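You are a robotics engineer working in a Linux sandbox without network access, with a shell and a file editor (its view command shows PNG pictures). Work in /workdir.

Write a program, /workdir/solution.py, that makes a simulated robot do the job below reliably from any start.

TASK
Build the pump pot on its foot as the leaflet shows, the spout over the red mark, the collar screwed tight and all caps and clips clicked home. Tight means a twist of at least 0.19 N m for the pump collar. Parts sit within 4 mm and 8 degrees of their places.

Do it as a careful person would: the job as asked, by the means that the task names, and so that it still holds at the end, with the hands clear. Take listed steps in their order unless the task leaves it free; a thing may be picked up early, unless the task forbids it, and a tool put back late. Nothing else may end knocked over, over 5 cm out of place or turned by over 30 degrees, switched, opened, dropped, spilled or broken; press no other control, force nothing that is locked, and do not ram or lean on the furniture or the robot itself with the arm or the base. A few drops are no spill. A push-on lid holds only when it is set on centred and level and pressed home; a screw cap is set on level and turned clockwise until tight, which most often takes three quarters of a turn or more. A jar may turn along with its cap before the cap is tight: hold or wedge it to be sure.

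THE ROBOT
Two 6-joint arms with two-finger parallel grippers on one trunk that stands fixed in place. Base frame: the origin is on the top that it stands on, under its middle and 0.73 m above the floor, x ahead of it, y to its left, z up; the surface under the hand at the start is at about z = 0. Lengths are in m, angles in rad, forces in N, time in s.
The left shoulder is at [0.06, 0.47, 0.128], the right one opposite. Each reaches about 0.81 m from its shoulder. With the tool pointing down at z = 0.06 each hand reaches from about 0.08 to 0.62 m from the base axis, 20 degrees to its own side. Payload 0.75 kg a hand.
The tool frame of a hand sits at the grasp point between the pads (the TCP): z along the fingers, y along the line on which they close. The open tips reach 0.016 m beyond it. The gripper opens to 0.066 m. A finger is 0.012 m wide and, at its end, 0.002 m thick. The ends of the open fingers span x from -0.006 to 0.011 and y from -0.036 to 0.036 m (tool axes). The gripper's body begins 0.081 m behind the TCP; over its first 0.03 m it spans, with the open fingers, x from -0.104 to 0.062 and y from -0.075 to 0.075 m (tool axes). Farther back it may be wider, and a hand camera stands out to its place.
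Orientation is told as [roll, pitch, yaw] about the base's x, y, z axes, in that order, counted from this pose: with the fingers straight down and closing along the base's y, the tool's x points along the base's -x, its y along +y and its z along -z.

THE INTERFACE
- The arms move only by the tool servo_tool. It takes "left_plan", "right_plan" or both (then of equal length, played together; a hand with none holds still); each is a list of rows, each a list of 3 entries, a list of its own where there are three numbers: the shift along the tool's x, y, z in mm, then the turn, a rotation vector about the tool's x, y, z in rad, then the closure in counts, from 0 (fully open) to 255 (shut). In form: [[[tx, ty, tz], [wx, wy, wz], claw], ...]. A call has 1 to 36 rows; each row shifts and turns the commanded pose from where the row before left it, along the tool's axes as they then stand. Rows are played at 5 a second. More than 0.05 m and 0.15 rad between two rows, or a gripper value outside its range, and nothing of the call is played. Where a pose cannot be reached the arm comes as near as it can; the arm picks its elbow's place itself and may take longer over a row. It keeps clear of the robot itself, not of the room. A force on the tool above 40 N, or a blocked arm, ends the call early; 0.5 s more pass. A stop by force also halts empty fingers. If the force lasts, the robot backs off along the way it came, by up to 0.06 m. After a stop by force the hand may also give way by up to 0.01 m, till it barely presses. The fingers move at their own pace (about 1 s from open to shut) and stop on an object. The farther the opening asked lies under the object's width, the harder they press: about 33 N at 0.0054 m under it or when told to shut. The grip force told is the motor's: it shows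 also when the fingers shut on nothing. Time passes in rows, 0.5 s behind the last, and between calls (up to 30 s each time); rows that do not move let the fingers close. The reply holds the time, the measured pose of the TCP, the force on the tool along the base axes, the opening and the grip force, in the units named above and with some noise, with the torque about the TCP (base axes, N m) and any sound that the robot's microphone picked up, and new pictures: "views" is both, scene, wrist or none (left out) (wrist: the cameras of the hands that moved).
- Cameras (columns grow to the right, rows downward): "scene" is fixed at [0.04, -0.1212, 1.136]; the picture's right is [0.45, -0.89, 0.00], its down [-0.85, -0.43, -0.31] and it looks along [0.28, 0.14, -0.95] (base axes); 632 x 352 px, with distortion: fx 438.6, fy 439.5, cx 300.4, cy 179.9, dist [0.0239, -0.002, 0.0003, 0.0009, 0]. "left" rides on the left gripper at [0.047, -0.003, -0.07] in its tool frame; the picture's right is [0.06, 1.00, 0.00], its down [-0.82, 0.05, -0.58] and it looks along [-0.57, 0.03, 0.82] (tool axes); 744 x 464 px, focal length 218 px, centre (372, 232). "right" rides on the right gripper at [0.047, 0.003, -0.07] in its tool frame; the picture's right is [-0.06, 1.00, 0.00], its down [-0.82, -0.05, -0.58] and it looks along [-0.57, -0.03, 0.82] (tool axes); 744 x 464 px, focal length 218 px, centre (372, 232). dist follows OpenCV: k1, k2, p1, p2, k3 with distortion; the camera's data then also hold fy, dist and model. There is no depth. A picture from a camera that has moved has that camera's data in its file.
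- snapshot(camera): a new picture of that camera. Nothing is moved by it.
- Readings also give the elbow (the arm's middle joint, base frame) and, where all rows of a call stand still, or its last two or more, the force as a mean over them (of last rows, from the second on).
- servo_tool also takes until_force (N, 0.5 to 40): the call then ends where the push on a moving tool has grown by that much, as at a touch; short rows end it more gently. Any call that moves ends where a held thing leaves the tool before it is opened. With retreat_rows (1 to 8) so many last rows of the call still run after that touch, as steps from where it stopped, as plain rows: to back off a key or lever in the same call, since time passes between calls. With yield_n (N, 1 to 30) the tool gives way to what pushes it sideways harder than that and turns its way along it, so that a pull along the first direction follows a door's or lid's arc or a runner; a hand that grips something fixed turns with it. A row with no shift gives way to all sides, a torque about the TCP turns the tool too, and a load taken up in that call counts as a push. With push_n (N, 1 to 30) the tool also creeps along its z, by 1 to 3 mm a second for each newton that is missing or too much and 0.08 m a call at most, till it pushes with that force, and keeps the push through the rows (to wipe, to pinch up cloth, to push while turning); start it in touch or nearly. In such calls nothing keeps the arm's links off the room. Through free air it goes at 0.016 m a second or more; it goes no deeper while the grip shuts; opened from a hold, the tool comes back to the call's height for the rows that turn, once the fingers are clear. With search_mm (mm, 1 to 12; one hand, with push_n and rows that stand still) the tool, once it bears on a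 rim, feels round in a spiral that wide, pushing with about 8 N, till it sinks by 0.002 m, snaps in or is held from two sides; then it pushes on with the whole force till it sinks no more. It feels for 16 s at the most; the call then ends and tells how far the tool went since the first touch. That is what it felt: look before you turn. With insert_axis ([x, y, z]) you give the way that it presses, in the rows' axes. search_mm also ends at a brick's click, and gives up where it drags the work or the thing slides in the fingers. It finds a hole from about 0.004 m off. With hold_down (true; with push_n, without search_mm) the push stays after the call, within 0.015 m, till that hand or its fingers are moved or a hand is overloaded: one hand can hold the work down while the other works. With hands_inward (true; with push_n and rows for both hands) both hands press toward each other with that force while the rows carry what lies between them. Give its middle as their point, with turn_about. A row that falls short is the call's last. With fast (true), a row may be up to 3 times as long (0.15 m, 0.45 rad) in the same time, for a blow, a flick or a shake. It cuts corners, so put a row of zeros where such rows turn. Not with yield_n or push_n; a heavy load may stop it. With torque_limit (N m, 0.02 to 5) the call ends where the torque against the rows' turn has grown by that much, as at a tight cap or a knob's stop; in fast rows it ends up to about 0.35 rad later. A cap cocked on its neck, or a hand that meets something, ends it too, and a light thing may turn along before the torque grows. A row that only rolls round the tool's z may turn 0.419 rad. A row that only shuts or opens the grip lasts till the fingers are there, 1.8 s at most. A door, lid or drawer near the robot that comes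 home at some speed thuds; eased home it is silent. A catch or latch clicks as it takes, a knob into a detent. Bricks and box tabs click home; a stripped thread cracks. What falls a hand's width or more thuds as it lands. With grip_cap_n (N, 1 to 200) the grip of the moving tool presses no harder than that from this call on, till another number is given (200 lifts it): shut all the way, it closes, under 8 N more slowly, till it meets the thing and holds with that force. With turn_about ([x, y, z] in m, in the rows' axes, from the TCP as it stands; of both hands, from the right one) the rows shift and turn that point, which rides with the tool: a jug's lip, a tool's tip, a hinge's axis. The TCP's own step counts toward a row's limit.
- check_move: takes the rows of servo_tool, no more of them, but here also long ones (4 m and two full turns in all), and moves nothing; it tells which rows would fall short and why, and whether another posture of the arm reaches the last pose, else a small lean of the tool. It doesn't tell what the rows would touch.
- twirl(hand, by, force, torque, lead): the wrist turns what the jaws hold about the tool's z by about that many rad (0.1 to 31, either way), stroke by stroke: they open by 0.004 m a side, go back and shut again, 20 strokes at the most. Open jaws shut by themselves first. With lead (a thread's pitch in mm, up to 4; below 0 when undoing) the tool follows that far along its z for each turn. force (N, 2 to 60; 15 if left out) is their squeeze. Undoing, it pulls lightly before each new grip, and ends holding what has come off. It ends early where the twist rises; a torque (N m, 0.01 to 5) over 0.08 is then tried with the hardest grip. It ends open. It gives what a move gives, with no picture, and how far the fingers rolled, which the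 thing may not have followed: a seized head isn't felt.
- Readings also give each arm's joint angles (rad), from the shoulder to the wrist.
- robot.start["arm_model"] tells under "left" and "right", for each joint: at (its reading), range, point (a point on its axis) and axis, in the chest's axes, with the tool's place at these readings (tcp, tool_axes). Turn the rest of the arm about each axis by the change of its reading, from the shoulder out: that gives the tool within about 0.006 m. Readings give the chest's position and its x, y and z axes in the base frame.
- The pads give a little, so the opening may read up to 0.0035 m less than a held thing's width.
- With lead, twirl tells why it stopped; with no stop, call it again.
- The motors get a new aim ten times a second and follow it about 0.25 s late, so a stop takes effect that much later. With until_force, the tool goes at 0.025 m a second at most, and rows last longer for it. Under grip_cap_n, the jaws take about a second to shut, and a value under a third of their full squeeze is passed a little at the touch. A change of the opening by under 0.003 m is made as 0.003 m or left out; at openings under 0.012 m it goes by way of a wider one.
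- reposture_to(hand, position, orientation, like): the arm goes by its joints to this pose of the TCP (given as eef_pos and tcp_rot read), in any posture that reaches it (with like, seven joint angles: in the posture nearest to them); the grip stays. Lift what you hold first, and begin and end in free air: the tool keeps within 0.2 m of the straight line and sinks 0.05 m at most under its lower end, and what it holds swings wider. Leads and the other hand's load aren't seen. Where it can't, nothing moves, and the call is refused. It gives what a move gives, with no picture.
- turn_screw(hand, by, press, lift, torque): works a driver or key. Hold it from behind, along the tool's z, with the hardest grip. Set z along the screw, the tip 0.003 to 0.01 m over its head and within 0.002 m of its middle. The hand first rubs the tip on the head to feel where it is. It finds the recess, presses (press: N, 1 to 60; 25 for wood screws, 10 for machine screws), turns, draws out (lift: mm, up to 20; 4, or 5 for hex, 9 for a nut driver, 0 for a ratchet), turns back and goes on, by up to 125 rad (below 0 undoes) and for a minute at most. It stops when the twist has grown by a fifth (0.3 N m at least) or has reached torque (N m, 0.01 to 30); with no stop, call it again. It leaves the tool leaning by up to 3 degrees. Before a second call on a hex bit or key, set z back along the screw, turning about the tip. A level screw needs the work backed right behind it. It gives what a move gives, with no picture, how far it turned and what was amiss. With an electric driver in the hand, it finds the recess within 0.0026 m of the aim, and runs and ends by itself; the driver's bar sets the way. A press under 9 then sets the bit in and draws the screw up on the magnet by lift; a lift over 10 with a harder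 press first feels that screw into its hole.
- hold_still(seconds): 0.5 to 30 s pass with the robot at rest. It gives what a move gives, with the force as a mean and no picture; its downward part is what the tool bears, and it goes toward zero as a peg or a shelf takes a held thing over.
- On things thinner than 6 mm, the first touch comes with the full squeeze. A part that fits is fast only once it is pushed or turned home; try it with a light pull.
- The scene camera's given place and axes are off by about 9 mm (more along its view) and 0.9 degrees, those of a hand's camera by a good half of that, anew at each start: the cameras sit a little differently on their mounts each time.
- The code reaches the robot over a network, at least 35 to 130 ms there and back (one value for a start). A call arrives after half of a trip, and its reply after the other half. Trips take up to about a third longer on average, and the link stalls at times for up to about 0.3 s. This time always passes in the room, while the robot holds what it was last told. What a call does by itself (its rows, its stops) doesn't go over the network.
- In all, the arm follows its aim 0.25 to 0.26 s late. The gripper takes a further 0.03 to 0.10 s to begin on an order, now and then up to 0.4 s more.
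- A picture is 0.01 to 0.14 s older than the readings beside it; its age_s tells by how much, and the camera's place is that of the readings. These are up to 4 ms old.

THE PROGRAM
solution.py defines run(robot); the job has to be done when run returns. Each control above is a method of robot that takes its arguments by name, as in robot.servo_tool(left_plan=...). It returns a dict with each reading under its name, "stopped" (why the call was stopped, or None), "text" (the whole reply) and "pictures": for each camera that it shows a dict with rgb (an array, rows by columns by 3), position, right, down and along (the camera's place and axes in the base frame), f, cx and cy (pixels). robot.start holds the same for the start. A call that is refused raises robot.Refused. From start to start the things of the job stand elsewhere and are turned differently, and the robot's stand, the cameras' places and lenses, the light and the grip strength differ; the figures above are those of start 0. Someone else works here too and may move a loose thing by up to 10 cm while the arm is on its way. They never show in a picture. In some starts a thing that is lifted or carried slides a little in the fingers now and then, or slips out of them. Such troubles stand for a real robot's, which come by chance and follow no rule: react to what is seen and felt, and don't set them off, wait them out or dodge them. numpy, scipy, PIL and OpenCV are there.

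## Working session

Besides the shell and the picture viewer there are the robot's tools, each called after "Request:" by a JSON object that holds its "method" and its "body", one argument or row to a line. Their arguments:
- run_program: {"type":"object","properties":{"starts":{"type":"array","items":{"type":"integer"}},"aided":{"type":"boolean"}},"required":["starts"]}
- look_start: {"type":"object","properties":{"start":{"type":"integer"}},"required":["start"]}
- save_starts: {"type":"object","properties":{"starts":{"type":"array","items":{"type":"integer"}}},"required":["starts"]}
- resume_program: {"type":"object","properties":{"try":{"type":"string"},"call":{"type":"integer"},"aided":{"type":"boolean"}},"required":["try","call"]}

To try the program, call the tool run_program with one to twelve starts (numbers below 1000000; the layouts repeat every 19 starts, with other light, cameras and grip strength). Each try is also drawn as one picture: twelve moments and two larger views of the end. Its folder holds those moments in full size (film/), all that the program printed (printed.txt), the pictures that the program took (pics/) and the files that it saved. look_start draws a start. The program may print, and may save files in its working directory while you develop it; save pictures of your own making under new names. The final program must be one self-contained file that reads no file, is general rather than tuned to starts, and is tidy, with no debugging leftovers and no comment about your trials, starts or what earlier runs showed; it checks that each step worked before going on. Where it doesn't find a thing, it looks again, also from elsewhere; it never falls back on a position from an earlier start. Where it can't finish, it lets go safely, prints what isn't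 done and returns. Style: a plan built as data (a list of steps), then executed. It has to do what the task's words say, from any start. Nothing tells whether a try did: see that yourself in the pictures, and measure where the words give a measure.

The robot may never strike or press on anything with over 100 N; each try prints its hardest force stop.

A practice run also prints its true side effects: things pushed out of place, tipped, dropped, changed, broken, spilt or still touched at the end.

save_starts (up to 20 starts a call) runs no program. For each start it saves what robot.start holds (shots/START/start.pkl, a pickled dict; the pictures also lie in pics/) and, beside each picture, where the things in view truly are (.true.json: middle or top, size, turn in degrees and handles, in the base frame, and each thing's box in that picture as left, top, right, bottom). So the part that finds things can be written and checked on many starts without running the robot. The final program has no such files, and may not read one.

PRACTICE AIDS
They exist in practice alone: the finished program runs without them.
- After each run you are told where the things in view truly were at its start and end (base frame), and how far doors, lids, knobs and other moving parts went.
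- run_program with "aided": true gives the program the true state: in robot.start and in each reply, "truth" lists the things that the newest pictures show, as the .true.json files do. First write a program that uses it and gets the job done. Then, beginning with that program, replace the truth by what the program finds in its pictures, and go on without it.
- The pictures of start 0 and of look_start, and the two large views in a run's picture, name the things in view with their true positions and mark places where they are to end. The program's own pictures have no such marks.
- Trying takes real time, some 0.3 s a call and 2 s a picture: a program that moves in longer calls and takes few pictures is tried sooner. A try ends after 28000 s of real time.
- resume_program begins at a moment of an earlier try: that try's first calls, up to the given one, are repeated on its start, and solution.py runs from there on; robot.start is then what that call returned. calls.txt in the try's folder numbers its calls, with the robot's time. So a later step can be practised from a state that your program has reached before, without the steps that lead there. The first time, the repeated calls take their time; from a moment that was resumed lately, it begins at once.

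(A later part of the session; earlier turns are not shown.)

```bash
cd /workdir; cat src/s6_survey.py
```

```text
# ---------------------------------------------------------------- finding things, and calibrating by them

CELL = 0.004
GRID = np.dstack(np.meshgrid(np.arange(-0.06, 0.8, CELL), np.arange(-0.74, 0.74, CELL), indexing="ij"))
TABLE = (GRID[..., 0] > 0) & (GRID[..., 0] < 0.64) & (abs(GRID[..., 1]) < 0.7)
COLOURS = {     # ranges of hue, saturation and brightness, all against the table's colour
    "yellow": ((-88, -74), (0.22, 1.8), (-1.2, 0.9)),
    "gold": ((-84, -64), (0.25, 1.8), (-1.6, 0.9)),
    "orange": ((-27, -11), (0.55, 1.5), (-1.7, 0.5)),
    "red": ((-11, 7), (0.4, 1.5), (-1.7, 0.5)),
    "blue": ((145, 168), (0.33, 1.1), (-1.3, 0.7)),
    "tan": ((-60, -40), (0.17, 0.4), (-0.8, 0.8)),
    "wood": ((-68, -48), (0.28, 0.9), (-1.2, 0.6)),
    "cream": ((-70, 25), (0.035, 0.19), (-0.8, 0.9)),
    "white": ((-999, 999), (-0.1, 0.1), (0.2, 1.3)),
    "grey": ((-999, 999), (-0.12, 0.12), (-1.2, 1.3)),
    "bright": ((-999, 999), (-0.15, 0.15), (0.08, 1.5)),
    "black": ((-999, 999), (-0.14, 0.14), (-2.4, -0.35)),
    "metal": ((-999, 999), (-0.17, 0.17), (-1.2, 1.3)),
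}
ON_TABLE = np.array([0.01, 0.01, 0.08, 0.004, 0.004, 0.0004])       # how far a thing may be off: turns and shifts
ASLANT = np.array([0.06, 0.06, 0.06, 0.003, 0.003, 0.004])
ALONG_SHELF = np.array([0.001, 0.001, 0.02, 0.0015, 0.005, 0.0003])
ON_POT = np.array([0.015, 0.015, 0.04, 0.0015, 0.0015, 0.001])
PERCHED = np.array([0.1, 0.1, 0.05, 0.002, 0.002, 0.005])
IN_HAND = np.array([0.03, 0.04, 0.02, 0.001, 0.0006, 0.001])
SLID = np.array([0.06, 0.25, 0.05, 0.003, 0.0008, 0.004])
SWINGS = [*turn(Y, np.linspace(-0.6, 0.6, 7)), *turn(X, np.linspace(-0.6, 0.6, 6))]      # of a part in the fingers
SWUNG = np.array([0.003, 0.04, 0.003, 0.0012, 0.0003, 0.0012])
ARM_ERRORS = np.r_[np.full(6, 0.03), np.full(2, 0.006), np.full(3, 0.004), np.full(3, 0.01), np.full(3, 0.005)]


def shades_of(view):
    """Hue, saturation and brightness of each pixel, against those of the table nearby."""
    if view.shades is None:
        logs = np.log((view.rgb + np.float32(10)) / (view.arm.table + 10).astype(np.float32))
        warm, cool, bright = logs[..., 0] - logs[..., 1], logs[..., 2] - logs[..., 1], logs.mean(-1)
        plain = view.free * (np.hypot(warm, cool) < 0.045) * (abs(bright) < 0.55)
        light, weight = (cv2.blur(cv2.blur(a.astype(np.float32), (75, 75)), (75, 75)) for a in (bright * plain, plain))
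        view.shades = np.dstack([np.degrees(np.arctan2(cool, warm)), np.hypot(warm, cool),
                                 bright - light / (weight + 0.03)]).astype(np.float16)
    return view.shades


def likeness(shades, colour):
    """How well each pixel has that colour, from 0 to 1."""
    low, high = np.array(COLOURS[colour], np.float32).T
    squares = ((2 * shades.astype(np.float32) - low - high) / (high - low)) ** 2
    return 1 / (1 + np.square(np.square(squares)) @ np.ones(3, np.float32))


def table_colour(views):
    spots = np.c_[RANDOM.uniform((0.1, -0.35), (0.5, 0.35), (2000, 2)), np.zeros(2000)]
    pixels = [view.project(spots) for view in views]
    return np.median(np.vstack([view.sample(view.rgb, uv)[view.sees(uv)] for view, uv in zip(views, pixels)]), 0)


def evidence(view, colour):
    """A picture that is bright where a thing of that colour may be. Metal shows by its edges and glints."""
    image = likeness(shades_of(view), colour)
    if colour == "metal":
        grey = cv2.GaussianBlur(np.log(view.rgb[..., 1] + np.float32(20)), (0, 0), 0.8)
        slope = np.hypot(*np.gradient(grey))
        image = cv2.GaussianBlur(image * np.clip(slope / 0.06 - 0.15, 0, 1), (0, 0), 1.2)
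    return image


def probes(shape, rest, colour):
    """Points on top of a shape that lies in that pose, and points just beside it."""
    above = apply(inv(rest), UP / 2)
    on = shape.edges(above, shape.radius / 10)[0] if colour == "metal" else shape.wire(shape.radius / 10)
    on = RANDOM.permutation(on[~shape.hides(above, on + 0.002 * unit(above))])
    off = RANDOM.uniform(shape.low - 0.015, shape.high + 0.015, (5000, 3))
    off = apply(rest, off[abs(shape.distance(off) - 0.012) < 0.004])
    off = off[(off[:, 2] > 0) & ~shape.hides(above * 10, apply(inv(rest), off * [1, 1, 0]))]
    return apply(rest, on[:80]), off[:80]


def score_maps(views, colour, patterns):
    """For each pattern of probes, at each cell of the grid: how much more evidence there is on them than off."""
    images = [np.dstack([evidence(view, colour) * view.free, view.free]).astype(np.float32) for view in views]
    layers = {}

    def layer(k):
        total = np.zeros(GRID.shape, np.float32)
        plane = np.array([[0, CELL, GRID[0, 0, 0]], [CELL, 0, GRID[0, 0, 1]], [0, 0, k * CELL], [0, 0, 1]])
        for view, image in zip(views, images):
            lens = np.array([[view.f, 0, view.centre[0]], [0, view.f, view.centre[1]], [0, 0, 1]])
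            H = lens @ inv(view.T)[:3] @ plane
            depth = H[2, 0] * np.arange(GRID.shape[1]) + H[2, 1] * np.arange(len(GRID))[:, None] + H[2, 2]
            weight = (depth > 0.03) / (1 + (depth / 0.4) ** 2)
            total += cv2.warpPerspective(image, H, GRID.shape[1::-1], flags=cv2.WARP_INVERSE_MAP) * weight[..., None]
        return total[..., 0] / (total[..., 1] + 0.15)

    def mean_at(points):
        total = 0
        for i, j, k in np.rint(points / CELL).astype(int):
            layers[k] = layers[k] if k in layers else layer(k)
            total = total + np.roll(layers[k], (-i, -j), (0, 1))
        return total / len(points)

    return np.array([mean_at(on) - mean_at(off) for on, off in patterns])


def best_views(views, shape, T, count=4):
    """The pictures that show most of a shape at T."""
    points = apply(T, shape.points)
    worth = [view.sees(view.project(points)).mean() ** 2 / (0.1 + norm(view.T[:3, 3] - points.mean(0))) for view in views]
    return [views[k] for k in np.argsort(worth)[::-1][:count] if worth[k] > 0.1]


def match(shape, colour, T, views, spread, frame=None, others=()):
    """Fits a shape, and tells also how much of what shows of it has the colour."""
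    found, shares = fit(shape, T, views, spread, frame, others), [np.zeros(15)]
    for view in views:
        _, uv, normals, _ = view.outline(shape, found.T, others)
        if len(uv):
            inside = uv[:, None] + normals[:, None] * np.array([[-2.5], [-1], [0.5]])
            shares.append(likeness(view.pick(shades_of(view), inside), colour).max(1))
    found.colour = np.concatenate(shares).mean()
    return found


def search(part, rests, views, region, riders):
    """The best fit of a part that lies in one of these poses on a cell of the region, under its riders."""
    spins = [turn(Z, np.arange(24 if tilt_of(rest) > 0.1 or part.spins < 3 else 1) * np.pi / 12) for rest in rests]
    poses, scores = [spun @ rest for rest, turns in zip(rests, spins) for spun in turns], 0
    for colour in (part.colour,) + part.cues:
        patterns = [probes(part.shape, rest, colour) for rest in rests]
        scores += region * score_maps(views, colour, [(apply(spun, on), apply(spun, off))
                                                      for (on, off), turns in zip(patterns, spins) for spun in turns])
    best, worth, top, play = Fit(shift()), 0, scores.max(), 0.003 + 0.08 * part.shape.radius
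    for attempt in range(30):
        if not scores.max() > 0.45 * top > 0 or attempt > 5 and best.quality > 0.45:
            break
        k, i, j = np.unravel_index(scores.argmax(), scores.shape)
        T = shift(*GRID[i, j]) @ poses[k]
        found = match(part.shape, part.colour, T, best_views(views, part.shape, T), [0.01, 0.01, 0.13, play, play, 0.0005],
                      others=[(shape, T @ at) for shape, at in riders])
        if found.quality * scores.max() ** 0.5 > worth:
            best, worth = found, found.quality * scores.max() ** 0.5
        alike = [norm(untwist(inv(poses[k]) @ other)[:3]) < 0.3 for other in poses]
        scores[np.array(alike)[:, None, None] & (norm(GRID - GRID[i, j]) < 2.5 * play)] = 0
    return best


def right_way_round(part, T, views, others=()):
    """The pose of a part that looks much the same when it is turned, or lies at a slant on something else."""
    views = best_views(views, part.shape, T, 6)
    if part.key:
        key, body = Shape(blocks=[block * 1000 for block in part.shape.blocks]), Shape(part.shape.profile * 1000)
        fits = [match(key, part.key, T @ spun, views, [1e-4, 1e-4, 0.1, 3e-4, 3e-4, 3e-4], T, [(body, T), *others])
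                for spun in turn(Z, np.arange(24) * np.pi / 12)]
    elif part.keyed:
        at = shift(*apply(T, part.shape.middle)[:2]) @ turn(Z, np.arctan2(-T[0, 1], T[1, 1]))
        fits = [match(part.shape, part.colour, at @ turn(Z, half) @ shift(*-apply(rest, part.shape.middle)[:2]) @ rest,
                      views, ON_TABLE, others=others) for rest in part.rests + part.fallen for half in (0, np.pi)]
    else:
        fits = [match(part.shape, part.colour, T, views, spread, others=others) for spread in (ON_TABLE, ASLANT)]
        fits[1].match *= 0.88
    return max(fits, key=QUALITY).T


def place_shelf(T, views):
    """The pose of the shelf, whose lip has several edges and looks alike all along; of good fits, the nearest."""
    views = best_views(views, SHELF, T, 8)
    forward = [shift(x=x) for x in np.arange(-0.024, 0.013, 0.003)]
    for moves in (forward, [shift(y=y) for y in np.arange(-0.096, 0.1, 0.008)], forward):
        fits = [match(SHELF, "wood", move @ T, views, ALONG_SHELF) for move in moves]
        best = max(fits, key=QUALITY)
        T = best.T
    return min((one.T for one in fits if one.quality >= 0.85 * best.quality), key=lambda near: near[0, 3])


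def groove_offset(view, T):
    """How far the grooves of a jacket at T lie above its middle, by a picture from the side; a list of one, or none."""
    eye, length = apply(inv(T), view.T[:3, 3]), PARTS["steel jacket"].shape.high[2]
    angles = np.arctan2(eye[1], eye[0]) + np.linspace(-0.7, 0.7, 60)[:, None]
    zs = np.arange(-0.006, length + 0.006, 0.00025)
    uv = view.project(apply(T, np.dstack(np.broadcast_arrays(0.054 * np.cos(angles), 0.054 * np.sin(angles), zs))))
    lines = np.log(view.sample(view.rgb, uv)[view.sees(uv).all(1)] + np.float32(30))
    if len(lines) < 15 or abs(eye[2] - length / 2) > 0.7 * norm(eye[:2]):
        return []
    change = norm(np.gradient(lines, axis=1)).mean(0)

    def peak(values, near, floor):
        values = values * (abs(zs - near) < 0.0045)
        return np.average(zs, weights=np.maximum(values - floor * values.max(), 1e-12))

    grooves = peak(np.convolve(change, np.ones(57), "same"), length / 2, 0.93)
    return [grooves - (peak(change, 0, 0.6) + peak(change, length, 0.6)) / 2]


def finger_sightings(arm, views):
    """Places an arm's camera by the fingers that it sees; gives where points of them show."""
    in_tool = [copy(view) for view in views]
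    for view in in_tool:
        view.T, view.own, view.free = arm.lens(), [], np.ones_like(view.free)
    view = in_tool[0]
    T = fit(fingertips(view.width), np.eye(4), in_tool, [0.015] * 3 + [0.005] * 3, arm.lens()).T
    arm.errors[11:] = untwist(inv(arm.mount) @ inv(T) @ arm.lens())
    points = np.array([(x, side * (view.width / 2 + y), z)
                       for side in (-1, 1) for x, y, z in ((0.003, 0, 0.016), (0, 0.012, -0.03))])
    return [(view, None, point, view.project(apply(T, point))) for point in points]


def rough_sightings(name, views):
    """Where a thing of a rare colour shows in each picture, while the pictures do not yet agree."""
    part = PARTS[name]
    pattern = [probes(part.shape, shift(), part.colour)]
    maps = np.array([score_maps([view], part.colour, pattern)[0] for view in views]) * TABLE
    votes = sum(cv2.dilate(cv2.blur(scores, (3, 3)), np.ones((15, 15), np.uint8)) for scores in maps)
    spot = GRID.reshape(-1, 2)[cv2.blur(votes, (15, 15)).argmax()]
    maps = (maps * (norm(GRID - spot) < 0.05)).reshape(len(views), -1)
    return [(view, name, np.r_[spot, part.shape.middle[2]],
             view.project(np.r_[GRID.reshape(-1, 2)[scores.argmax()], part.shape.middle[2]]))
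            for view, scores in zip(views, maps) if scores.max() > 0.6 * maps.max()]


def calibrate(arms, sightings, blur):
    """Finds the errors of the arms, and the places of things, that explain where the things show in the pictures.

    A sighting is (view, name, point, pixel); the point of a fingertip, which has no name, is in the tool's frame.
    """
    names = sorted({name for _, name, _, _ in sightings if name})
    groups = []
    for arm in arms:
        own = [(view.q, names.index(name) if name else -1, point, (pixel - view.centre) / view.f)
               for view, name, point, pixel in sightings if view.arm is arm]
        groups.append([np.array(column) for column in zip(*own)])

    def misses(x):
        moves = np.pad(x[34:].reshape(-1, 2), ((0, 1), (0, 1)))
        found = []
        for arm, errors, (qs, which, points, rays) in zip(arms, x[:34].reshape(2, 17), groups):
            cameras = np.where((which < 0)[:, None, None], np.eye(4), arm.tool(qs, errors)) @ arm.lens(errors)
            local = ((points + moves[which] - cameras[:, :3, 3])[:, None] @ cameras[:, :3, :3])[:, 0]
            miss = (local[:, :2] / local[:, 2:] - rays) / (blur / np.maximum(local[:, 2:], 0.15))
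            found.append((miss / (1 + (miss ** 2).sum(1, keepdims=True) / 4) ** 0.4).ravel())
        return np.concatenate(found + [x[:34] / np.tile(ARM_ERRORS, 2)])

    x = least_squares(misses, np.r_[arms[0].errors, arms[1].errors, np.zeros(2 * len(names))], x_scale=0.01,
                      max_nfev=30).x
    arms[0].errors, arms[1].errors = x[:34].reshape(2, 17)
    moves = dict(zip(names, x[34:].reshape(-1, 2)))
    return {name: point[:2] + moves[name] for _, name, point, _ in sightings if name}


SURVEY = np.array([[0.4, 0.2, 1.2, 0.5, 1.6, 1.5], [0.1, 0.0, 1.5, 0.6, 1.6, 1.4], [0.0, -0.7, 2.1, 0.4, 1.4, 2.2],
                   [1.1, 0.1, 1.5, -0.6, 1.5, 1.6], [1.2, 0.4, 1.0, 0.4, 1.8, 1.2], [1.5, 0.6, 0.8, -0.7, 1.7, -1.1],
                   [0.7, -0.1, 1.5, -0.4, 1.9, -1.7], [0.5, -0.6, 2.2, -0.6, 1.6, -1.6],
                   [0.1, -0.2, 1.7, -0.3, 1.6, -1.5]])      # postures from which an arm sees its side of the table
LANDMARKS = ("neck seal", "liner seat", "trim band", "press cap", "ball ring")
ROUND = LANDMARKS + ("pivot cap", "foot", "push plate", "bottom pan", "shoulder", "bellows", "collar")
THINGS = ROUND + ("handle holder", "glass liner", "steel jacket", "riser stand", "riser tube", "spout", "spring")
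AREA = Shape([(0, 0), (110, 0), (110, 100), (0, 100)])      # where a thing is looked for that has been moved
SURE = 0.33     # the least quality of a fit that counts as having found a thing


class Eyes:
    """Takes the pictures, and keeps the scene up to date by them."""

    def __init__(self, scene):
        self.scene = scene

    def look(self, arm):
        picture = arm.play([arm.aim], views="wrist")["pictures"][arm.side]
        other = self.scene.other(arm)
        balls = [np.column_stack(one.balls(one.q, hand_balls(one.width))) for one in (arm, other)]
        return View(picture, arm, np.vstack([balls[0][:4], balls[1]]) + [0, 0, 0, 0.003])

    def look_round(self, arms, stray=0.0):
        views = []
        for arm in arms:
            self.scene.park(self.scene.other(arm))
            for q in SURVEY + RANDOM.uniform(-stray, stray, SURVEY.shape):
                if self.scene.clearance(arm, q[None], self.scene.load(arm)) > 0.01:
                    self.scene.go(arm, q)
                    views.append(self.look(arm))
            self.scene.park(arm)
            views.append(self.look(arm))
        return views

    def look_at(self, shape, T, taken=(), but=(), slants=(0, 1.1), square_to=UP * 0):
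        """A close picture of a shape at T, from another side than those taken already.

        The slants are the least and the most angle from straight above; it may be asked to look square to an axis.
        """
        scene, target, choices = self.scene, apply(T, shape.middle), []
        things = [(other, inv(at) @ T) for other, at in scene.things(but) + scene.room[1:]
                  if norm(apply(at, other.middle) - target) < other.radius + 0.12]
        heading, slant, roll = RANDOM.uniform((0, slants[0], 0), (2 * np.pi, slants[1], 2 * np.pi), (3000, 3)).T
        tools = shift(*target) @ turn(Z, heading) @ turn(Y, np.pi - slant) @ turn(Z, roll)
        tools = np.array([tool @ shift(0.03, 0, -shape.radius - RANDOM.uniform(0.06, 0.2)) for tool in tools])
        for arm in [arm for arm in scene.arms if arm not in scene.held]:
            qs = arm.joints(tools[abs(unit((tools @ arm.lens())[:, :3, 3] - target) @ square_to) < 0.3][:600])
            qs = qs[(qs[:, 4] > 0.4) & (qs[:, 2] > 0.6)]
            for q in qs[scene.clearance(arm, qs, scene.load(arm)) > 0.029][:40] if len(qs) else []:
                eye = (arm.tool(q) @ arm.lens())[:3, 3]
                local = apply(inv(T), eye)
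                points = shape.edges(local, shape.radius / 4)[0]
                hidden = np.any([other.hides(apply(into, local), apply(into, points + unit(local - points) * 0.002))
                                 for other, into in things] + [np.zeros(len(points))], 0)
                fresh = min([norm(unit(eye - target) - unit(view.T[:3, 3] - target)) for view in taken] + [0.9])
                choices.append(((1 - hidden.mean()) * (0.2 + fresh) / norm(eye - target) - 0.15 * norm(q - arm.q), arm, q))
        for _, arm, q in sorted(choices, key=lambda choice: -choice[0])[:3]:
            with suppress(NoWay):
                scene.go(arm, q)
                return self.look(arm)
        raise NoWay("no camera gets a view of that place")

    def locate(self, name, views, spread, colour=None):
        """Measures a thing where it is thought to be."""
        scene, part = self.scene, PARTS[name]
        held = [(PARTS[other].shape, arm.tool() @ inv(grasp)) for arm, (other, grasp) in scene.held.items()]
        return match(part.shape, colour or part.colour, scene.at[name], views, spread,
                     others=scene.things([name, *scene.doubts]) + held)

    def tell_ends(self, name):
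        """Finds out which end of the jacket is its top: the one that its grooves lie nearer to."""
        scene, shape, views, offsets = self.scene, PARTS[name].shape, [], []
        while len(views) < 6 and (len(offsets) < 2 or abs(np.sum(offsets)) < 0.0014):
            views.append(self.look_at(shape, scene.at[name], views, [name], (0, 1.5), scene.at[name][:3, 2]))
            found = self.locate(name, views[-1:], ON_TABLE)
            if found.quality < 0.7 * SURE and not offsets:
                scene.doubts.add(name)
                raise Trouble(f"the {name} is not where it was")
            offsets += np.clip(groove_offset(views[-1].without(views[-1].own), found.T), -0.0012, 0.0012).tolist()
        log('grooves', np.array(offsets) * 1e3)  # DEV
        if np.sum(offsets) < 0:
            scene.at[name] = scene.at[name] @ end_for_end(shape.high[2] * 1000)[0]

    def tell_sides(self, name):
        """Finds out which side of the spout is up, by close pictures from low down."""
        scene, views = self.scene, []
        for _ in range(2):
            views.append(self.look_at(PARTS[name].shape, scene.at[name], views, [name], (0.5, 1.3)))
        scene.at[name] = right_way_round(PARTS[name], scene.at[name], views, scene.things([name]))

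    def measure_hold(self, view):
        """Measures how the part sits in the hand, which it may have slid in; gives how well the edges match."""
        name, grasp = self.scene.held[view.arm]
        pad = view.tool @ shift(*PAD)

        def tried(spread, sunk=0.0, swing=np.eye(4)):
            T = pad @ swing @ inv(pad) @ shift(z=-sunk) @ view.tool @ inv(grasp)
            return match(PARTS[name].shape, PARTS[name].colour, T, [view], spread, pad, self.scene.things())

        found = tried(IN_HAND)
        for sinkings, swings, better in (([0], [np.eye(4)], 1.15), ([0], SWINGS, 1.3), ((0.007, 0.014), SWINGS, 1.3)):
            if found.quality * better < 0.57 or len(swings) == 1:
                best = max((tried(SLID, sunk, swing) for sunk in sinkings for swing in swings), key=QUALITY)
                found = best if best.quality > better * found.quality else found
        if found.match > 0.25:
            self.scene.held[view.arm] = name, inv(found.T) @ view.tool
        return found.match

    def measure_swing(self, arm, on):
        """Has the other hand measure the held part against the pot, from the side that its own camera does not show."""
        scene, watcher = self.scene, self.scene.other(arm)
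        name, grasp = scene.held[arm]
        part, T = PARTS[name], arm.tool() @ inv(grasp)
        views = [self.look(watcher)] if abs(watcher.q - watcher.home)[:3].max() > 0.1 else []
        for attempt in range(2):
            if attempt or not views:
                views.append(self.look_at(PARTS[on].shape, scene.at[on], views, [on], (0.8, 1.5), T[:3, 0]))
            view, pot = views[-1], self.locate(on, views[-1:], ON_POT)
            view.T = shift(*(scene.at[on] - pot.T)[:3, 3]) @ view.T
            found = match(part.shape, part.colour, T, [view], SWUNG, arm.tool() @ shift(*PAD), scene.things())
            if min(pot.quality, found.quality) > SURE and found.count > 60:
                scene.held[arm] = name, inv(found.T) @ arm.tool()
                return

    def measure_seat(self, name, goal, highest, views):
        """Measures a part that has been let go: at its goal, or caught anywhere up to that far above it."""
        part = PARTS[name]

        def tried(T, spread=PERCHED):
            self.scene.at[name] = T
            found = self.locate(name, views, spread, "grey" if part.colour == "white" else None)    # in the shade
            found.match *= found.count / (found.count + 15) * (1 if spread is ON_POT else 0.83)
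            return found

        fits = [tried(goal, ON_POT), tried(goal)]
        if fits[0].quality < 0.6:
            lean = turn(X, min(0.013 / part.shape.high[0], 0.45))
            fits += [tried(shift(z=height) @ goal) for height in np.arange(0.008, highest + 0.006, 0.008)]
            fits += [tried(shift(z=highest - 0.01) @ goal @ spun @ lean) for spun in turn(Z, np.arange(8) * np.pi / 4)]
        found = max(fits, key=QUALITY)
        self.scene.at[name] = found.T
        return found

    def review(self, view, but):
        """Doubts the things on the table that ought to show well in a picture and do not."""
        scene = self.scene
        for name in set(THINGS) - {but, *scene.pot} - scene.doubts & set(scene.at):
            shape, T = PARTS[name].shape, scene.at[name]
            if norm(T[:3, 3] - view.T[:3, 3]) < 0.5 and view.sees(view.project(apply(T, shape.points))).mean() > 0.5:
                found = self.locate(name, [view], ON_TABLE)
                if found.count > 50 and found.quality < 0.85 * SURE:
                    scene.doubts.add(name)

    def find(self, name, views, region, rests=None, along=()):
        """Searches a region for a thing and those that go along with it, in the pictures less what else is known."""
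        scene, part = self.scene, PARTS[name]
        others = scene.things([name, *along, *scene.doubts])
        known = [thing for thing in scene.fixtures() if thing[0] not in (ROOM, UNSEEN)] + others
        riders = [(PARTS[one].shape, inv(scene.at[name]) @ scene.at[one]) for one in along if one != name]
        cells = np.c_[GRID[region], np.full(region.sum(), 0.01)]
        region = region.copy()
        region[region] = np.min([shape.distance(apply(inv(T), cells))
                                 for shape, T in scene.fixtures() if shape is not UNSEEN], 0) > 0.01
        found = search(part, rests or part.rests, [view.without(known + view.own) for view in views], region, riders)
        if found.quality > SURE and (part.keyed or tilt_of(found.T) > 0.1):
            found.T = right_way_round(part, found.T, views, others)
        return found

    def calibrate_by(self, sightings, blurs, views):
        for blur in blurs:
            places = calibrate(self.scene.arms, sightings, blur)
        for view in views:
            view.orient()
        for name, place in places.items():
            self.scene.at[name] = pose(turn(Z, yaw_of(self.scene.at.get(name, shift())))[:3, :3], np.r_[place, 0])

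    def sightings(self, names, views, play):
        """Where each of these upright things shows in each picture."""
        found = []
        for name in names:
            shape, T = PARTS[name].shape, self.scene.at[name]
            for view in best_views(views, shape, T, 12):
                seen = self.locate(name, [view], [1e-3] * 3 + [play] * 3)
                if seen.match > 0.4 and seen.colour > 0.4 and norm(view.T[:3, 3] - T[:3, 3]) < 0.55:
                    found.append((view, name, apply(T, np.r_[0, 0, shape.middle[2]]),
                                  view.project(apply(seen.T, np.r_[0, 0, shape.middle[2]]))))
        return found

    def survey(self, views):
        """Calibrates the arms by the pictures and finds the things in them."""
        scene, fingers = self.scene, []
        for arm in scene.arms:
            own = [view for view in views if view.arm is arm]
            fingers += finger_sightings(arm, own[:6])
            for view in own:
                view.orient()
            arm.table = table_colour(own)
        bare = [view.without(view.own) for view in views]
        self.calibrate_by(fingers + sum((rough_sightings(name, bare) for name in LANDMARKS), []), (0.01, 0.003), views)
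        for play in (0.006, 0.002):
            self.calibrate_by(fingers + self.sightings(LANDMARKS, views, play), (play / 2, play / 4), views)
        shelf = self.find("shelf", views, TABLE & (GRID[..., 0] > 0.45) & (abs(GRID[..., 1]) < 0.3))
        if shelf.quality < 0.12:
            raise Trouble("the shelf with the leaflet is not to be seen")
        scene.at["shelf"] = T = place_shelf(shelf.T, views)
        scene.room = [(ROOM, T), (LEAFLET, T)]
        for name in THINGS:
            found = self.find(name, views, TABLE)
            self.note(name, found.T)
            if found.quality < SURE:
                scene.doubts.add(name)
            if name == ROUND[-1]:
                sightings = self.sightings([one for one in ROUND if one not in scene.doubts], views, 0.002)
                self.calibrate_by(fingers + sightings, (0.001, 0.0005), views)

    def note(self, name, T):
        self.scene.at[name] = T
        self.scene.doubts.discard(name)
        if name == "handle holder" and "handle" not in self.scene.pot:
            self.note("handle", T @ shift(z=0.007))

    def find_again(self, name):
        """Looks for a thing round where it was, then over the whole table; tells whether it is found."""
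        scene, views = self.scene, []
        if name not in scene.doubts:
            return True
        for arm in scene.held:
            scene.park(arm)
        if name in scene.pot:       # the pot is known by its widest part
            marker = [one for one in ("foot", "bottom pan", "trim band") if one in scene.pot][-1]
            along, rests = scene.pot, [shift(z=scene.at[marker][2, 3])]
        elif name == "handle" and norm((scene.at[name] - scene.at["handle holder"])[:3, 3]) < 0.015:
            marker, along, rests = "handle holder", [name], None
        else:
            marker, along, rests = name, [], PARTS[name].rests + PARTS[name].fallen
        last = scene.at[marker]
        for reach in (0.14, np.inf):
            if reach < 1:
                for _ in range(3):
                    views.append(self.look_at(AREA, shift(*last[:2, 3]), views, along, (0, 0.6)))
            else:
                views += self.look_round([arm for arm in scene.arms if arm not in scene.held], 0.15)
            found = self.locate(marker, views[:3], ON_TABLE)
            if found.quality < 1.4 * SURE:
                found = self.find(marker, views, TABLE & (norm(GRID - last[:2, 3]) < reach), rests, along)
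            if found.quality > SURE:
                break
        else:
            return False
        scene.doubts.discard(name)
        if name in scene.pot:
            scene.move_pot(shift(*(found.T - last)[:2, 3]))
            for one in {"foot", "shoulder"} & set(scene.pot) if norm((found.T - last)[:2, 3]) > 0.005 else ():
                scene.at[one] = right_way_round(PARTS[one], scene.at[one], views, scene.things([one]))
        else:
            self.note(marker, found.T)
        return True
```

```bash
cd /workdir; cat src/s2_parts.py src/s3_see.py
```

```text
# ---------------------------------------------------------------- the parts

PAD = np.array([0.003, 0.0, 0.012])     # the point of the tool, just behind the fingertips, that a pinch is made at
FULL_OPEN = 0.0659
FINGER_ENDS = np.array([(-2.1, 0, 16), (8.3, 0, 16), (-5.7, 0, 4), (10.7, 0, 4)]) / 1000       # their corners


@dataclass
class Part:
    """A thing on the table. It stands on z = 0 of its own frame as it will stand in the pot."""
    shape: Shape
    colour: str
    pinches: tuple = ()     # (pose in the part with y along the closing line, width, pitches about that line)
    spins: int = 24         # in how many directions about its z it can be pinched
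    keyed: bool = False     # whether its turn about z matters in the pot
    squeeze: float = 200    # the most force that it is held with; little for what is soft
    rests: tuple = (np.eye(4),)     # the poses in which it can lie on the table
    fallen: tuple = ()      # those in which it may lie besides, after a fall
    cues: tuple = ()        # what it is looked for by, besides its colour
    alike: tuple = ()       # other poses that it can be taken in: end for end, or leant over by the closing fingers
    rise: float = 0.012     # how far it is lifted straight up
    weak_pinches: tuple = ()        # those that only do to move it to a better place
    tippy: bool = False     # whether it is stood on the table only as a last resort
    key: str = ""           # the colour of its blocks, if only they show how it is turned
    grooved: bool = False   # whether only its grooves tell which end is its top

    def __post_init__(self):
        spun = turn(Z, np.arange(self.spins) * 2 * np.pi / self.spins)
        kinds = [(at, width, pitch) for at, width, pitches in [*self.pinches, *self.weak_pinches]
                 for pitch in np.radians(pitches)]
        self.grasps = np.array([spun @ at @ turn(Y, np.pi + pitch) @ shift(*-PAD) for at, _, pitch in kinds])
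        self.widths = np.array([width for _, width, _ in kinds])
        self.slants = np.array([pitch for _, _, pitch in kinds])
        self.weak = np.where(np.arange(len(kinds)) < sum(len(pinch[2]) for pinch in self.pinches), 0, np.inf)[:, None]


def across(z, diameter, most=45):
    return [(shift(z=z / 1000), diameter / 1000, range(-most, most + 1, 15))]


def by_wall(z, radius, pitches=(-30, -15, 0, 15, 30)):
    return [(shift(0, side * radius / 1000, z / 1000), 0.003, pitches) for side in (-1, 1)]


def spout_sides(y, z):
    """Pinches across the spout; the steeper ones lie higher, so that no corner of a fingertip comes lower."""
    return [(shift(0, y / 1000, (z + 0.035 * abs(pitch)) / 1000) @ turn(Z, side * np.pi / 2), 0.0134, [pitch])
            for side in (-1, 1) for pitch in (-45, -30, -18, -12, -6, 0, 6, 12, 18, 30, 45)]


def hoop(inner, outer, height):
    return [(inner, 0), (outer - 0.7, 0), (outer, 0.9), (outer, height - 1), (outer - 0.8, height), (inner, height)]


def lying(height, lean, along):
    """The pose of a part whose z leans by so many degrees, with the point so far along it at that height."""
    return shift(z=height / 1000) @ turn(Y, np.radians(lean)) @ shift(z=-along / 1000)


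def end_for_end(height):
    return (shift(z=height / 1000) @ turn(X, np.pi),)


def mirrored(*blocks):
    return [[(side * x, y, z) for x, y, z in block] for block in blocks for side in (-1, 1)]


FOOT = Shape([(0, 0), (60, 0), (60, 6.5), (59.2, 7.6), (12, 7.6), (12, 13), (10.5, 14.5), (4.9, 14.5), (4.9, 29.7),
              (3.5, 31.5), (0, 31.5)], [[(x, y, z) for x, y in ((-11, -58), (11, -58), (0, -72)) for z in (0, 8)]])
PAN = Shape([(5.5, 0), (57.3, 0), (58, 1), (58, 27), (57.3, 28), (56, 28), (54.7, 26.5), (54.7, 4), (5.5, 4)])
LINER = Shape([(0, 0), (20.9, 0), (32.6, 8.4), (40.9, 17.6), (43.8, 29.4), (43.8, 86), (40.9, 98.6), (33.8, 108.6),
               (21, 113.4), (21, 133.7), (17.1, 133.7), (17.1, 108.6), (0, 108.6)])
SHOULDER = Shape([(55, 0), (58, 0), (58, 19.3), (56.4, 22.5), (28.2, 22.5), (28.2, 82.2), (25.9, 82.2), (25.9, 22.5),
                  (21.2, 22.5), (21.2, 19.5), (55, 19.5)],
                 mirrored(box(7.8, 10.7, -52.4, -31.1, 22.5, 31.2), box(35.7, 39, -10.5, 10.5, 22.5, 34.8),
                          box(49.1, 52.4, -10.5, 10.5, 22.5, 34.8), box(39, 49.1, 7.8, 10.5, 22.5, 34.8),
                          box(39, 49.1, -10.5, -7.8, 22.5, 34.8)))
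RISER = Shape([(0, 0), (4, 0), (4, 104.7), (12.7, 104.7), (16, 108.1), (16, 119.1), (23.3, 119.1), (23.3, 132.2),
               (22.4, 133), (0, 133)])
SPOUT = Shape(blocks=[prism([(26.7, 0), (26.7, 18.5), (-12, 18.5), (-26.7, 7.1), (-26.7, 0)], 6.7)])
BELLOWS = Shape([(11.9, 0), (23, 0), (24.5, 1.5), (24.5, 25.5), (23.6, 27.7), (13.4, 27.7), (11.9, 26)])
SPRING = Shape([(8.3, 0.7), (9.1, 0.7), (10.3, 1.9), (10.3, 25.1), (9.1, 26.3), (8.3, 26.3)])
PLATE = Shape([(0, 0), (24.7, 0), (24.7, 3.7), (15, 3.7), (15, 26.1), (13.5, 27.7), (0, 27.7)])
COLLAR = Shape([(29, 0), (31.9, 0), (31.9, 8.7), (27.9, 11.2), (27.9, 21.3), (15.6, 21.3), (15.6, 19), (26, 19),
                (29, 9)])
PRESS_CAP = Shape([(0, 0), (20.9, 0), (20.9, 11.4), (18.4, 13.7), (0, 13.7)])
HANDLE = Shape(blocks=mirrored(box(39.4, 48.9, -6.1, 6.1, 0, 115.6))
               + [prism([(-6.1, 115.6), (6.1, 115.6), (6.1, 126), (4.1, 128), (-4.1, 128), (-6.1, 126)], 48.9)])
HOLDER = Shape(blocks=[box(-57.9, 57.9, -19.8, 19.8, 0, 7)]
               + mirrored(box(30.3, 57.9, 8.3, 17.7, 7, 33), box(30.3, 57.9, -17.7, -8.3, 7, 33)))
STAND = Shape([(0, 0), (35.6, 0), (35.6, 7.5), (34.6, 8.5), (11, 8.5), (11, 68.3), (10, 69.3), (6.6, 69.3),
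               (4.6, 67.3), (4.6, 8.5), (0, 8.5)])

SHELF = Shape(blocks=[box(0, 12, -224, 224, 124, 136), box(24, 90, -218, -206, 0, 124), box(24, 90, 206, 218, 0, 124)])

JACKET_PINCHES = [(shift(-way * aside, side * 0.0527, z), 0.003, [way * pitch]) for way in (-1, 1) for side in (-1, 1)
                  for aside, z, pitch in ((0.004, 0.122, 38), (0.007, 0.126, 47), (0.008, 0.1285, 55))]
JACKET_PINCHES += [(end_for_end(130)[0] @ at, *rest) for at, *rest in JACKET_PINCHES + by_wall(116, 52.7)]
RISER_PINCHES = [(shift(z=z), 0.008, (-135, -120, -105, -90, -75, -60, -45, 45, 60, 75, 90, 105, 120, 135)) for z in (0.09, 0.055)]
SPOUT_PINCHES = [(turn(Z, half) @ shift(0.0038 * np.sin(np.radians(pitch)), 0, 0.0048 + 0.0038 * np.cos(np.radians(pitch))),
                   0.0534, [pitch]) for half in (0, np.pi) for slant in (30, 38, 45, 52, 60, 120, 128, 135, 142, 150)
                 for pitch in (-slant, slant)]
SPOUT_PINCHES += [(shift(0, 0.004, 0.0092) @ turn(Y, side * np.pi / 2) @ turn(Z, half * np.pi / 2) @ shift(z=0.002), 0.0185,
                   (-60, -52, -45, -38, -30, -15, 0, 15, 30, 38, 45, 52, 60)) for side in (-1, 1) for half in (-1, 1)]
SPOUT_PINCHES += spout_sides(-4, 11.5)

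PARTS = {
    "foot": Part(FOOT, "black", keyed=True, key="red"),
    "ball ring": Part(Shape(hoop(12.6, 28, 8)), "yellow", across(6.5, 56, 30)),
    "bottom pan": Part(PAN, "cream", by_wall(14, 56.1)),
    "pivot cap": Part(Shape(hoop(0, 9, 16)), "gold", across(9, 18, 90), fallen=(lying(9, 90, 8),)),
    "liner seat": Part(Shape([(9.7, 0), (29, 0), (29, 22.8), (9.7, 17.8)]), "orange", across(14, 58), squeeze=9),
    "glass liner": Part(LINER, "metal", across(121, 42, 90), fallen=(lying(43.8, 90, 60),)),
    "steel jacket": Part(Shape([(51.3, 0), (54, 0), (54, 130), (51.3, 130)]), "metal", by_wall(116, 52.7),
                         rests=(np.eye(4), lying(54, 90, 65)), grooved=True, cues=("bright",),
                         weak_pinches=JACKET_PINCHES),
    "trim band": Part(Shape(hoop(55, 58.3, 16)), "red", by_wall(14.5, 56.6, (-15, 0, 15))),
    "neck seal": Part(Shape(hoop(22.4, 27.8, 8)), "blue", by_wall(9, 25.1, (-15, -7, 0, 7, 15)),
                      weak_pinches=by_wall(8, 25.1, (-30, 30))),
    "shoulder": Part(SHOULDER, "cream", across(66, 56.4), keyed=True, key="cream"),
    "riser tube": Part(RISER, "black", across(127, 46.6, 90), weak_pinches=RISER_PINCHES, rests=(lying(13.6, 80.8, 67),), cues=("metal",)),
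    "spout": Part(SPOUT, "black", spout_sides(7, 17), weak_pinches=SPOUT_PINCHES, spins=1, keyed=True,
                  rests=(np.eye(4), lying(6.7, 90, 9), lying(6.7, -90, 9)), fallen=(lying(9.25, 180, 9.25),)),
    "bellows": Part(BELLOWS, "white", across(23, 49, 90), squeeze=12, fallen=(lying(24.5, 90, 14),)),
    "spring": Part(SPRING, "metal", across(21, 21.4, 90), fallen=(lying(10.7, 90, 13.5),), alike=end_for_end(27)),
    "push plate": Part(PLATE, "tan", across(20, 30)),
    "collar": Part(COLLAR, "black", across(16.5, 60, 30)),
    "press cap": Part(PRESS_CAP, "red", across(7.5, 41.8)),
    "handle": Part(HANDLE, "black", [(shift(z=0.123), 0.0122, range(-60, -14, 5))], spins=2, rise=0.034, tippy=True,
                   alike=tuple(shift(z=0.013) @ turn(X, lean) @ shift(z=-0.013) for lean in (-0.11, 0.11))),
    "handle holder": Part(HOLDER, "wood", spins=2),
    "shelf": Part(SHELF, "wood"),
    "riser stand": Part(STAND, "metal"),
    "tower": Part(SHOULDER, "cream", [(shift(z=0.055), 0.0564, (-90, -80, -70, 70, 80, 90))]),
}


# ---------------------------------------------------------------- pictures

SWELL = 0.5     # pixels
SPHERE = unit(np.array([p for p in np.ndindex(3, 3, 3) if p != (1, 1, 1)]) - 1.0)


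def fingertips(width):
    """The front half of the two fingers, in the tool's frame."""
    half = width * 500
    return Shape(blocks=[[(x, side * half, 16) for x in (-2.1, 8.3)]
                         + [(x, side * (half + y), -32) for x in (-16.6, 17.9) for y in (3.4, 21)] for side in (-1, 1)])


def finger_backs(width):
    half = width * 500
    return Shape(blocks=[[(x, side * (half + y), z) for z, xs, ys in ((-30, (-17, 18), (2.5, 22)),
                                                                      (-52, (-28, 29), (4.5, 29)),
                                                                      (-62, (-28, 29), (5, 29)))
                          for x in xs for y in ys] for side in (-1, 1)])


def camera_pose(picture):
    axes = np.c_[picture["right"], picture["down"], picture["along"]]
    return pose(Rotation.from_matrix(axes).as_matrix(), picture["position"])


class View:
    """A picture of an arm's camera, the pose T of that camera, and the pixels that the robot itself leaves free."""

    def __init__(self, picture, arm, balls):
        self.rgb, self.f = picture["rgb"], picture["f"]
        self.centre = np.array([picture["cx"], picture["cy"]]) - 0.5
        self.arm, self.q, self.width, self.balls = arm, arm.q, arm.width, balls
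        self.shades = None
        self.orient()

    def orient(self):
        """Places the camera by the arm's calibration as it now stands."""
        self.tool = self.arm.tool(self.q)
        self.T = self.tool @ self.arm.lens()
        self.own = [(fingertips(self.width + 0.001), self.tool)]
        self.free = np.pad(np.ones_like(self.rgb[8:, 8:, 0]), 4)
        for corners in finger_backs(self.width).blocks:
            self.mask(apply(self.tool, corners))
        for *middle, radius in self.balls:
            self.mask(middle + SPHERE * radius)

    def pixels(self, local):
        return local[..., :2] / np.maximum(local[..., 2:], 1e-3) * self.f + self.centre

    def project(self, points):
        return self.pixels(apply(inv(self.T), points))

    def mask(self, points):
        """Takes the convex hull of the points out of the free pixels."""
        local = apply(inv(self.T), points)
        if (local[:, 2] > 0.004).sum() > 2:
            corners = np.clip(self.pixels(local[local[:, 2] > 0.004]), -3e4, 3e4).astype(np.int32)
            cv2.fillConvexPoly(self.free, cv2.convexHull(corners), 0)

    def without(self, things):
        """The same view with the pixels of these things taken out."""
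        view = copy(self)
        view.free = np.ones_like(self.free)
        for shape, T in things:
            for piece in shape.pieces:
                view.mask(apply(T, piece))
        view.free = self.free & cv2.erode(view.free, np.ones((5, 5), np.uint8))
        return view

    def pick(self, image, uv):
        rows, columns = self.free.shape
        return image[np.clip(uv[..., 1] + 0.5, 0, rows - 1).astype(int), np.clip(uv[..., 0] + 0.5, 0, columns - 1).astype(int)]

    def sees(self, uv):
        return self.pick(self.free, uv) > 0

    def outline(self, shape, T, others=(), spacing=3.0):
        """Where the edges of a shape at T show: points in the base frame, their pixels and normals there."""
        M = inv(self.T) @ T
        eye = inv(M)[:3, 3]
        step = spacing * max(norm(eye - shape.middle), 0.06) / self.f
        points, tangents, normals, rim = shape.edges(eye, step)
        local = apply(M, points)
        uv = self.pixels(local)
        keep = (local[:, 2] > 0.01) & self.sees(uv)
        middle = apply(T, shape.middle) - self.T[:3, 3]
        for other, at in list(others) + self.own:
            there = apply(at, other.middle) - self.T[:3, 3]
            nearest = middle * np.clip(there @ middle / (middle @ middle), 0, 1)
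            if keep.any() and norm(there - nearest) < other.radius + shape.radius:
                into = inv(at) @ T
                keep[keep] = ~other.hides(apply(into, eye), apply(into, points[keep] + normals[keep] * 5e-4))
        points, tangents, normals, rim, local, uv = (a[keep] for a in (points, tangents, normals, rim, local, uv))
        across_edge = unit(self.pixels(local + tangents @ M[:3, :3].T * 1e-4) - uv)[:, ::-1] * [1, -1]
        outward = self.pixels(local + normals @ M[:3, :3].T * 1e-4) - uv
        across_edge *= np.where((outward * across_edge).sum(1) < 0, -1, 1)[:, None]
        return apply(T, points), uv, across_edge, rim

    def sample(self, image, uv):
        flat = uv.reshape(len(uv), -1, 2).astype(np.float32)
        values = cv2.remap(image, flat, None, cv2.INTER_CUBIC, borderMode=cv2.BORDER_REPLICATE)
        return values.reshape(uv.shape[:-1] + image.shape[2:])

    def steps(self, uv, normals, reach):
        """The steps in colour along each normal, every half pixel out to the reach: offsets and strengths."""
        d = np.arange(-reach - 1.25, reach + 1.3, 0.5)
        beside = np.array([-1.3, 0, 1.3])[:, None] * (normals[:, ::-1] * [1, -1])[:, None, None]
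        colours = self.sample(self.rgb.astype(np.float32),
                              uv[:, None, None] + d[:, None, None] * normals[:, None, None] + beside).mean(2)
        rise = norm(colours[:, 3:] - colours[:, :-3])
        before, here, after = rise[:, :-2], rise[:, 1:-1], rise[:, 2:]
        peak = (here > before) & (here >= after)
        offsets = d[1:-4] + 0.75 + 0.25 * peak * (before - after) / np.minimum(before - 2 * here + after, -1e-6)
        contrast = here / (6 + 0.1 * colours.mean(2)[:, 2:-3])
        return offsets, peak * contrast ** 2 / (1 + contrast ** 2)

    def gradients(self, points, normals):
        """How many pixels each edge point moves along its normal for a shift of 1 m along each base axis."""
        local = apply(inv(self.T), points)
        slope = np.c_[normals, -(normals * local[:, :2]).sum(1) / local[:, 2]] * self.f / local[:, 2:]
        return slope @ self.T[:3, :3].T


def nearest_steps(offsets, strengths, blur):
    """For every place along each normal: the step that draws an edge there most, and its strength."""
    count = offsets.shape[1]
    best, drawn, strength = np.zeros(offsets.shape), offsets.copy(), np.zeros(offsets.shape)
    for k in range(-min(int(5 * blur), count - 1), min(int(5 * blur), count - 1) + 1):
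        here, there = np.s_[:, max(-k, 0):count - max(k, 0)], np.s_[:, max(k, 0):count + min(k, 0)]
        pull = strengths[there] * np.exp(-0.5 * (k / 2 / blur) ** 2)
        wins = pull > best[here]
        for table, value in ((best, pull), (drawn, offsets[there]), (strength, strengths[there])):
            np.copyto(table[here], value, where=wins)
    return drawn, strength


@dataclass
class Fit:
    T: np.ndarray
    match: float = 0.0      # the share of the edges that the pictures bear out
    count: int = 0          # how many edge points were in view
    swell: float = 0.0      # by how many pixels the outline shows wider than the shape's
    colour: float = 0.0     # the share of them that have the part's colour

    @property
    def quality(self):
        return self.match * self.colour


QUALITY = attrgetter("quality")


def fit(shape, T, views, spread, frame=None, others=()):
    """Moves a shape from T till its edges lie on those of the pictures.

    The spread says how far it may be off: three turns and three shifts in the given frame, or in the base's axes
    about its middle. Many guesses are drawn to the edges together, and the best one is kept. The outline may also
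    swell a little, as blur makes it, so that the size that a thing shows in does not count for too much.
    """
    frame = pose(position=apply(T, shape.middle)) if frame is None else frame
    spread, state, result = np.r_[spread, SWELL], np.zeros(7), Fit(T)
    for guesses, scatter, farthest in ((150, 1.0, 36), (40, 0.3, 10), (1, 0.0, 4), (1, 0.0, 3)):
        moved, swell = frame @ twist((state * spread)[:6]), state[6] * SWELL
        seen = [(view, *view.outline(shape, moved @ inv(frame) @ T, others, 4.5 if guesses > 1 else 3.0))
                for view in views]
        seen = [(view, points, uv + swell * rim[:, None] * normals, normals, rim)
                for view, points, uv, normals, rim in seen if len(points) > 3]
        if not seen:
            return Fit(T)
        slopes = np.vstack([view.gradients(points, normals) for view, points, _, normals, _ in seen]) @ frame[:3, :3]
        levers = (np.vstack([entry[1] for entry in seen]) - moved[:3, 3]) @ frame[:3, :3]
        J = np.c_[np.cross(levers, slopes), slopes, np.concatenate([entry[4] for entry in seen])] * spread
        reach = int(np.clip(2.5 * scatter * np.percentile(norm(J), 90) + 3, 3, farthest))
        offsets, strengths = map(np.vstack, zip(*(view.steps(uv, n, reach) for view, _, uv, n, _ in seen)))
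        trust = min(1.0, 60 / len(J))
        tried = RANDOM.normal(0, scatter, (guesses, 7))
        tried[0] = 0
        products, rows = (J[:, :, None] * J[:, None]).reshape(-1, 49), np.arange(len(J))
        for blur in (min(reach / 4, 4.0), min(reach / 5, 2.2), 1.2 if guesses > 1 else 0.8):
            drawn, strength = nearest_steps(offsets, strengths, blur)
            for _ in range(3):
                at = tried @ J.T
                column = np.clip(2 * (at + reach) + 0.5, 0, 4 * reach).astype(int)
                miss = drawn[rows, column] - at
                weight = strength[rows, column] * np.exp(-0.5 * (miss / blur) ** 2)
                score = weight.sum(1) * trust - 0.5 * ((state + tried) ** 2).sum(1)
                gain = trust * 2 / blur ** 2
                tried = tried + np.linalg.solve((weight @ products).reshape(-1, 7, 7) * gain + np.eye(7),
                                                ((weight * miss) @ J * gain - state - tried)[..., None])[..., 0]
        state = state + tried[score.argmax()]
        result = Fit(frame @ twist((state * spread)[:6]) @ inv(frame) @ T, weight[score.argmax()].mean(), len(J),
                     state[6] * SWELL)
    return result
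```

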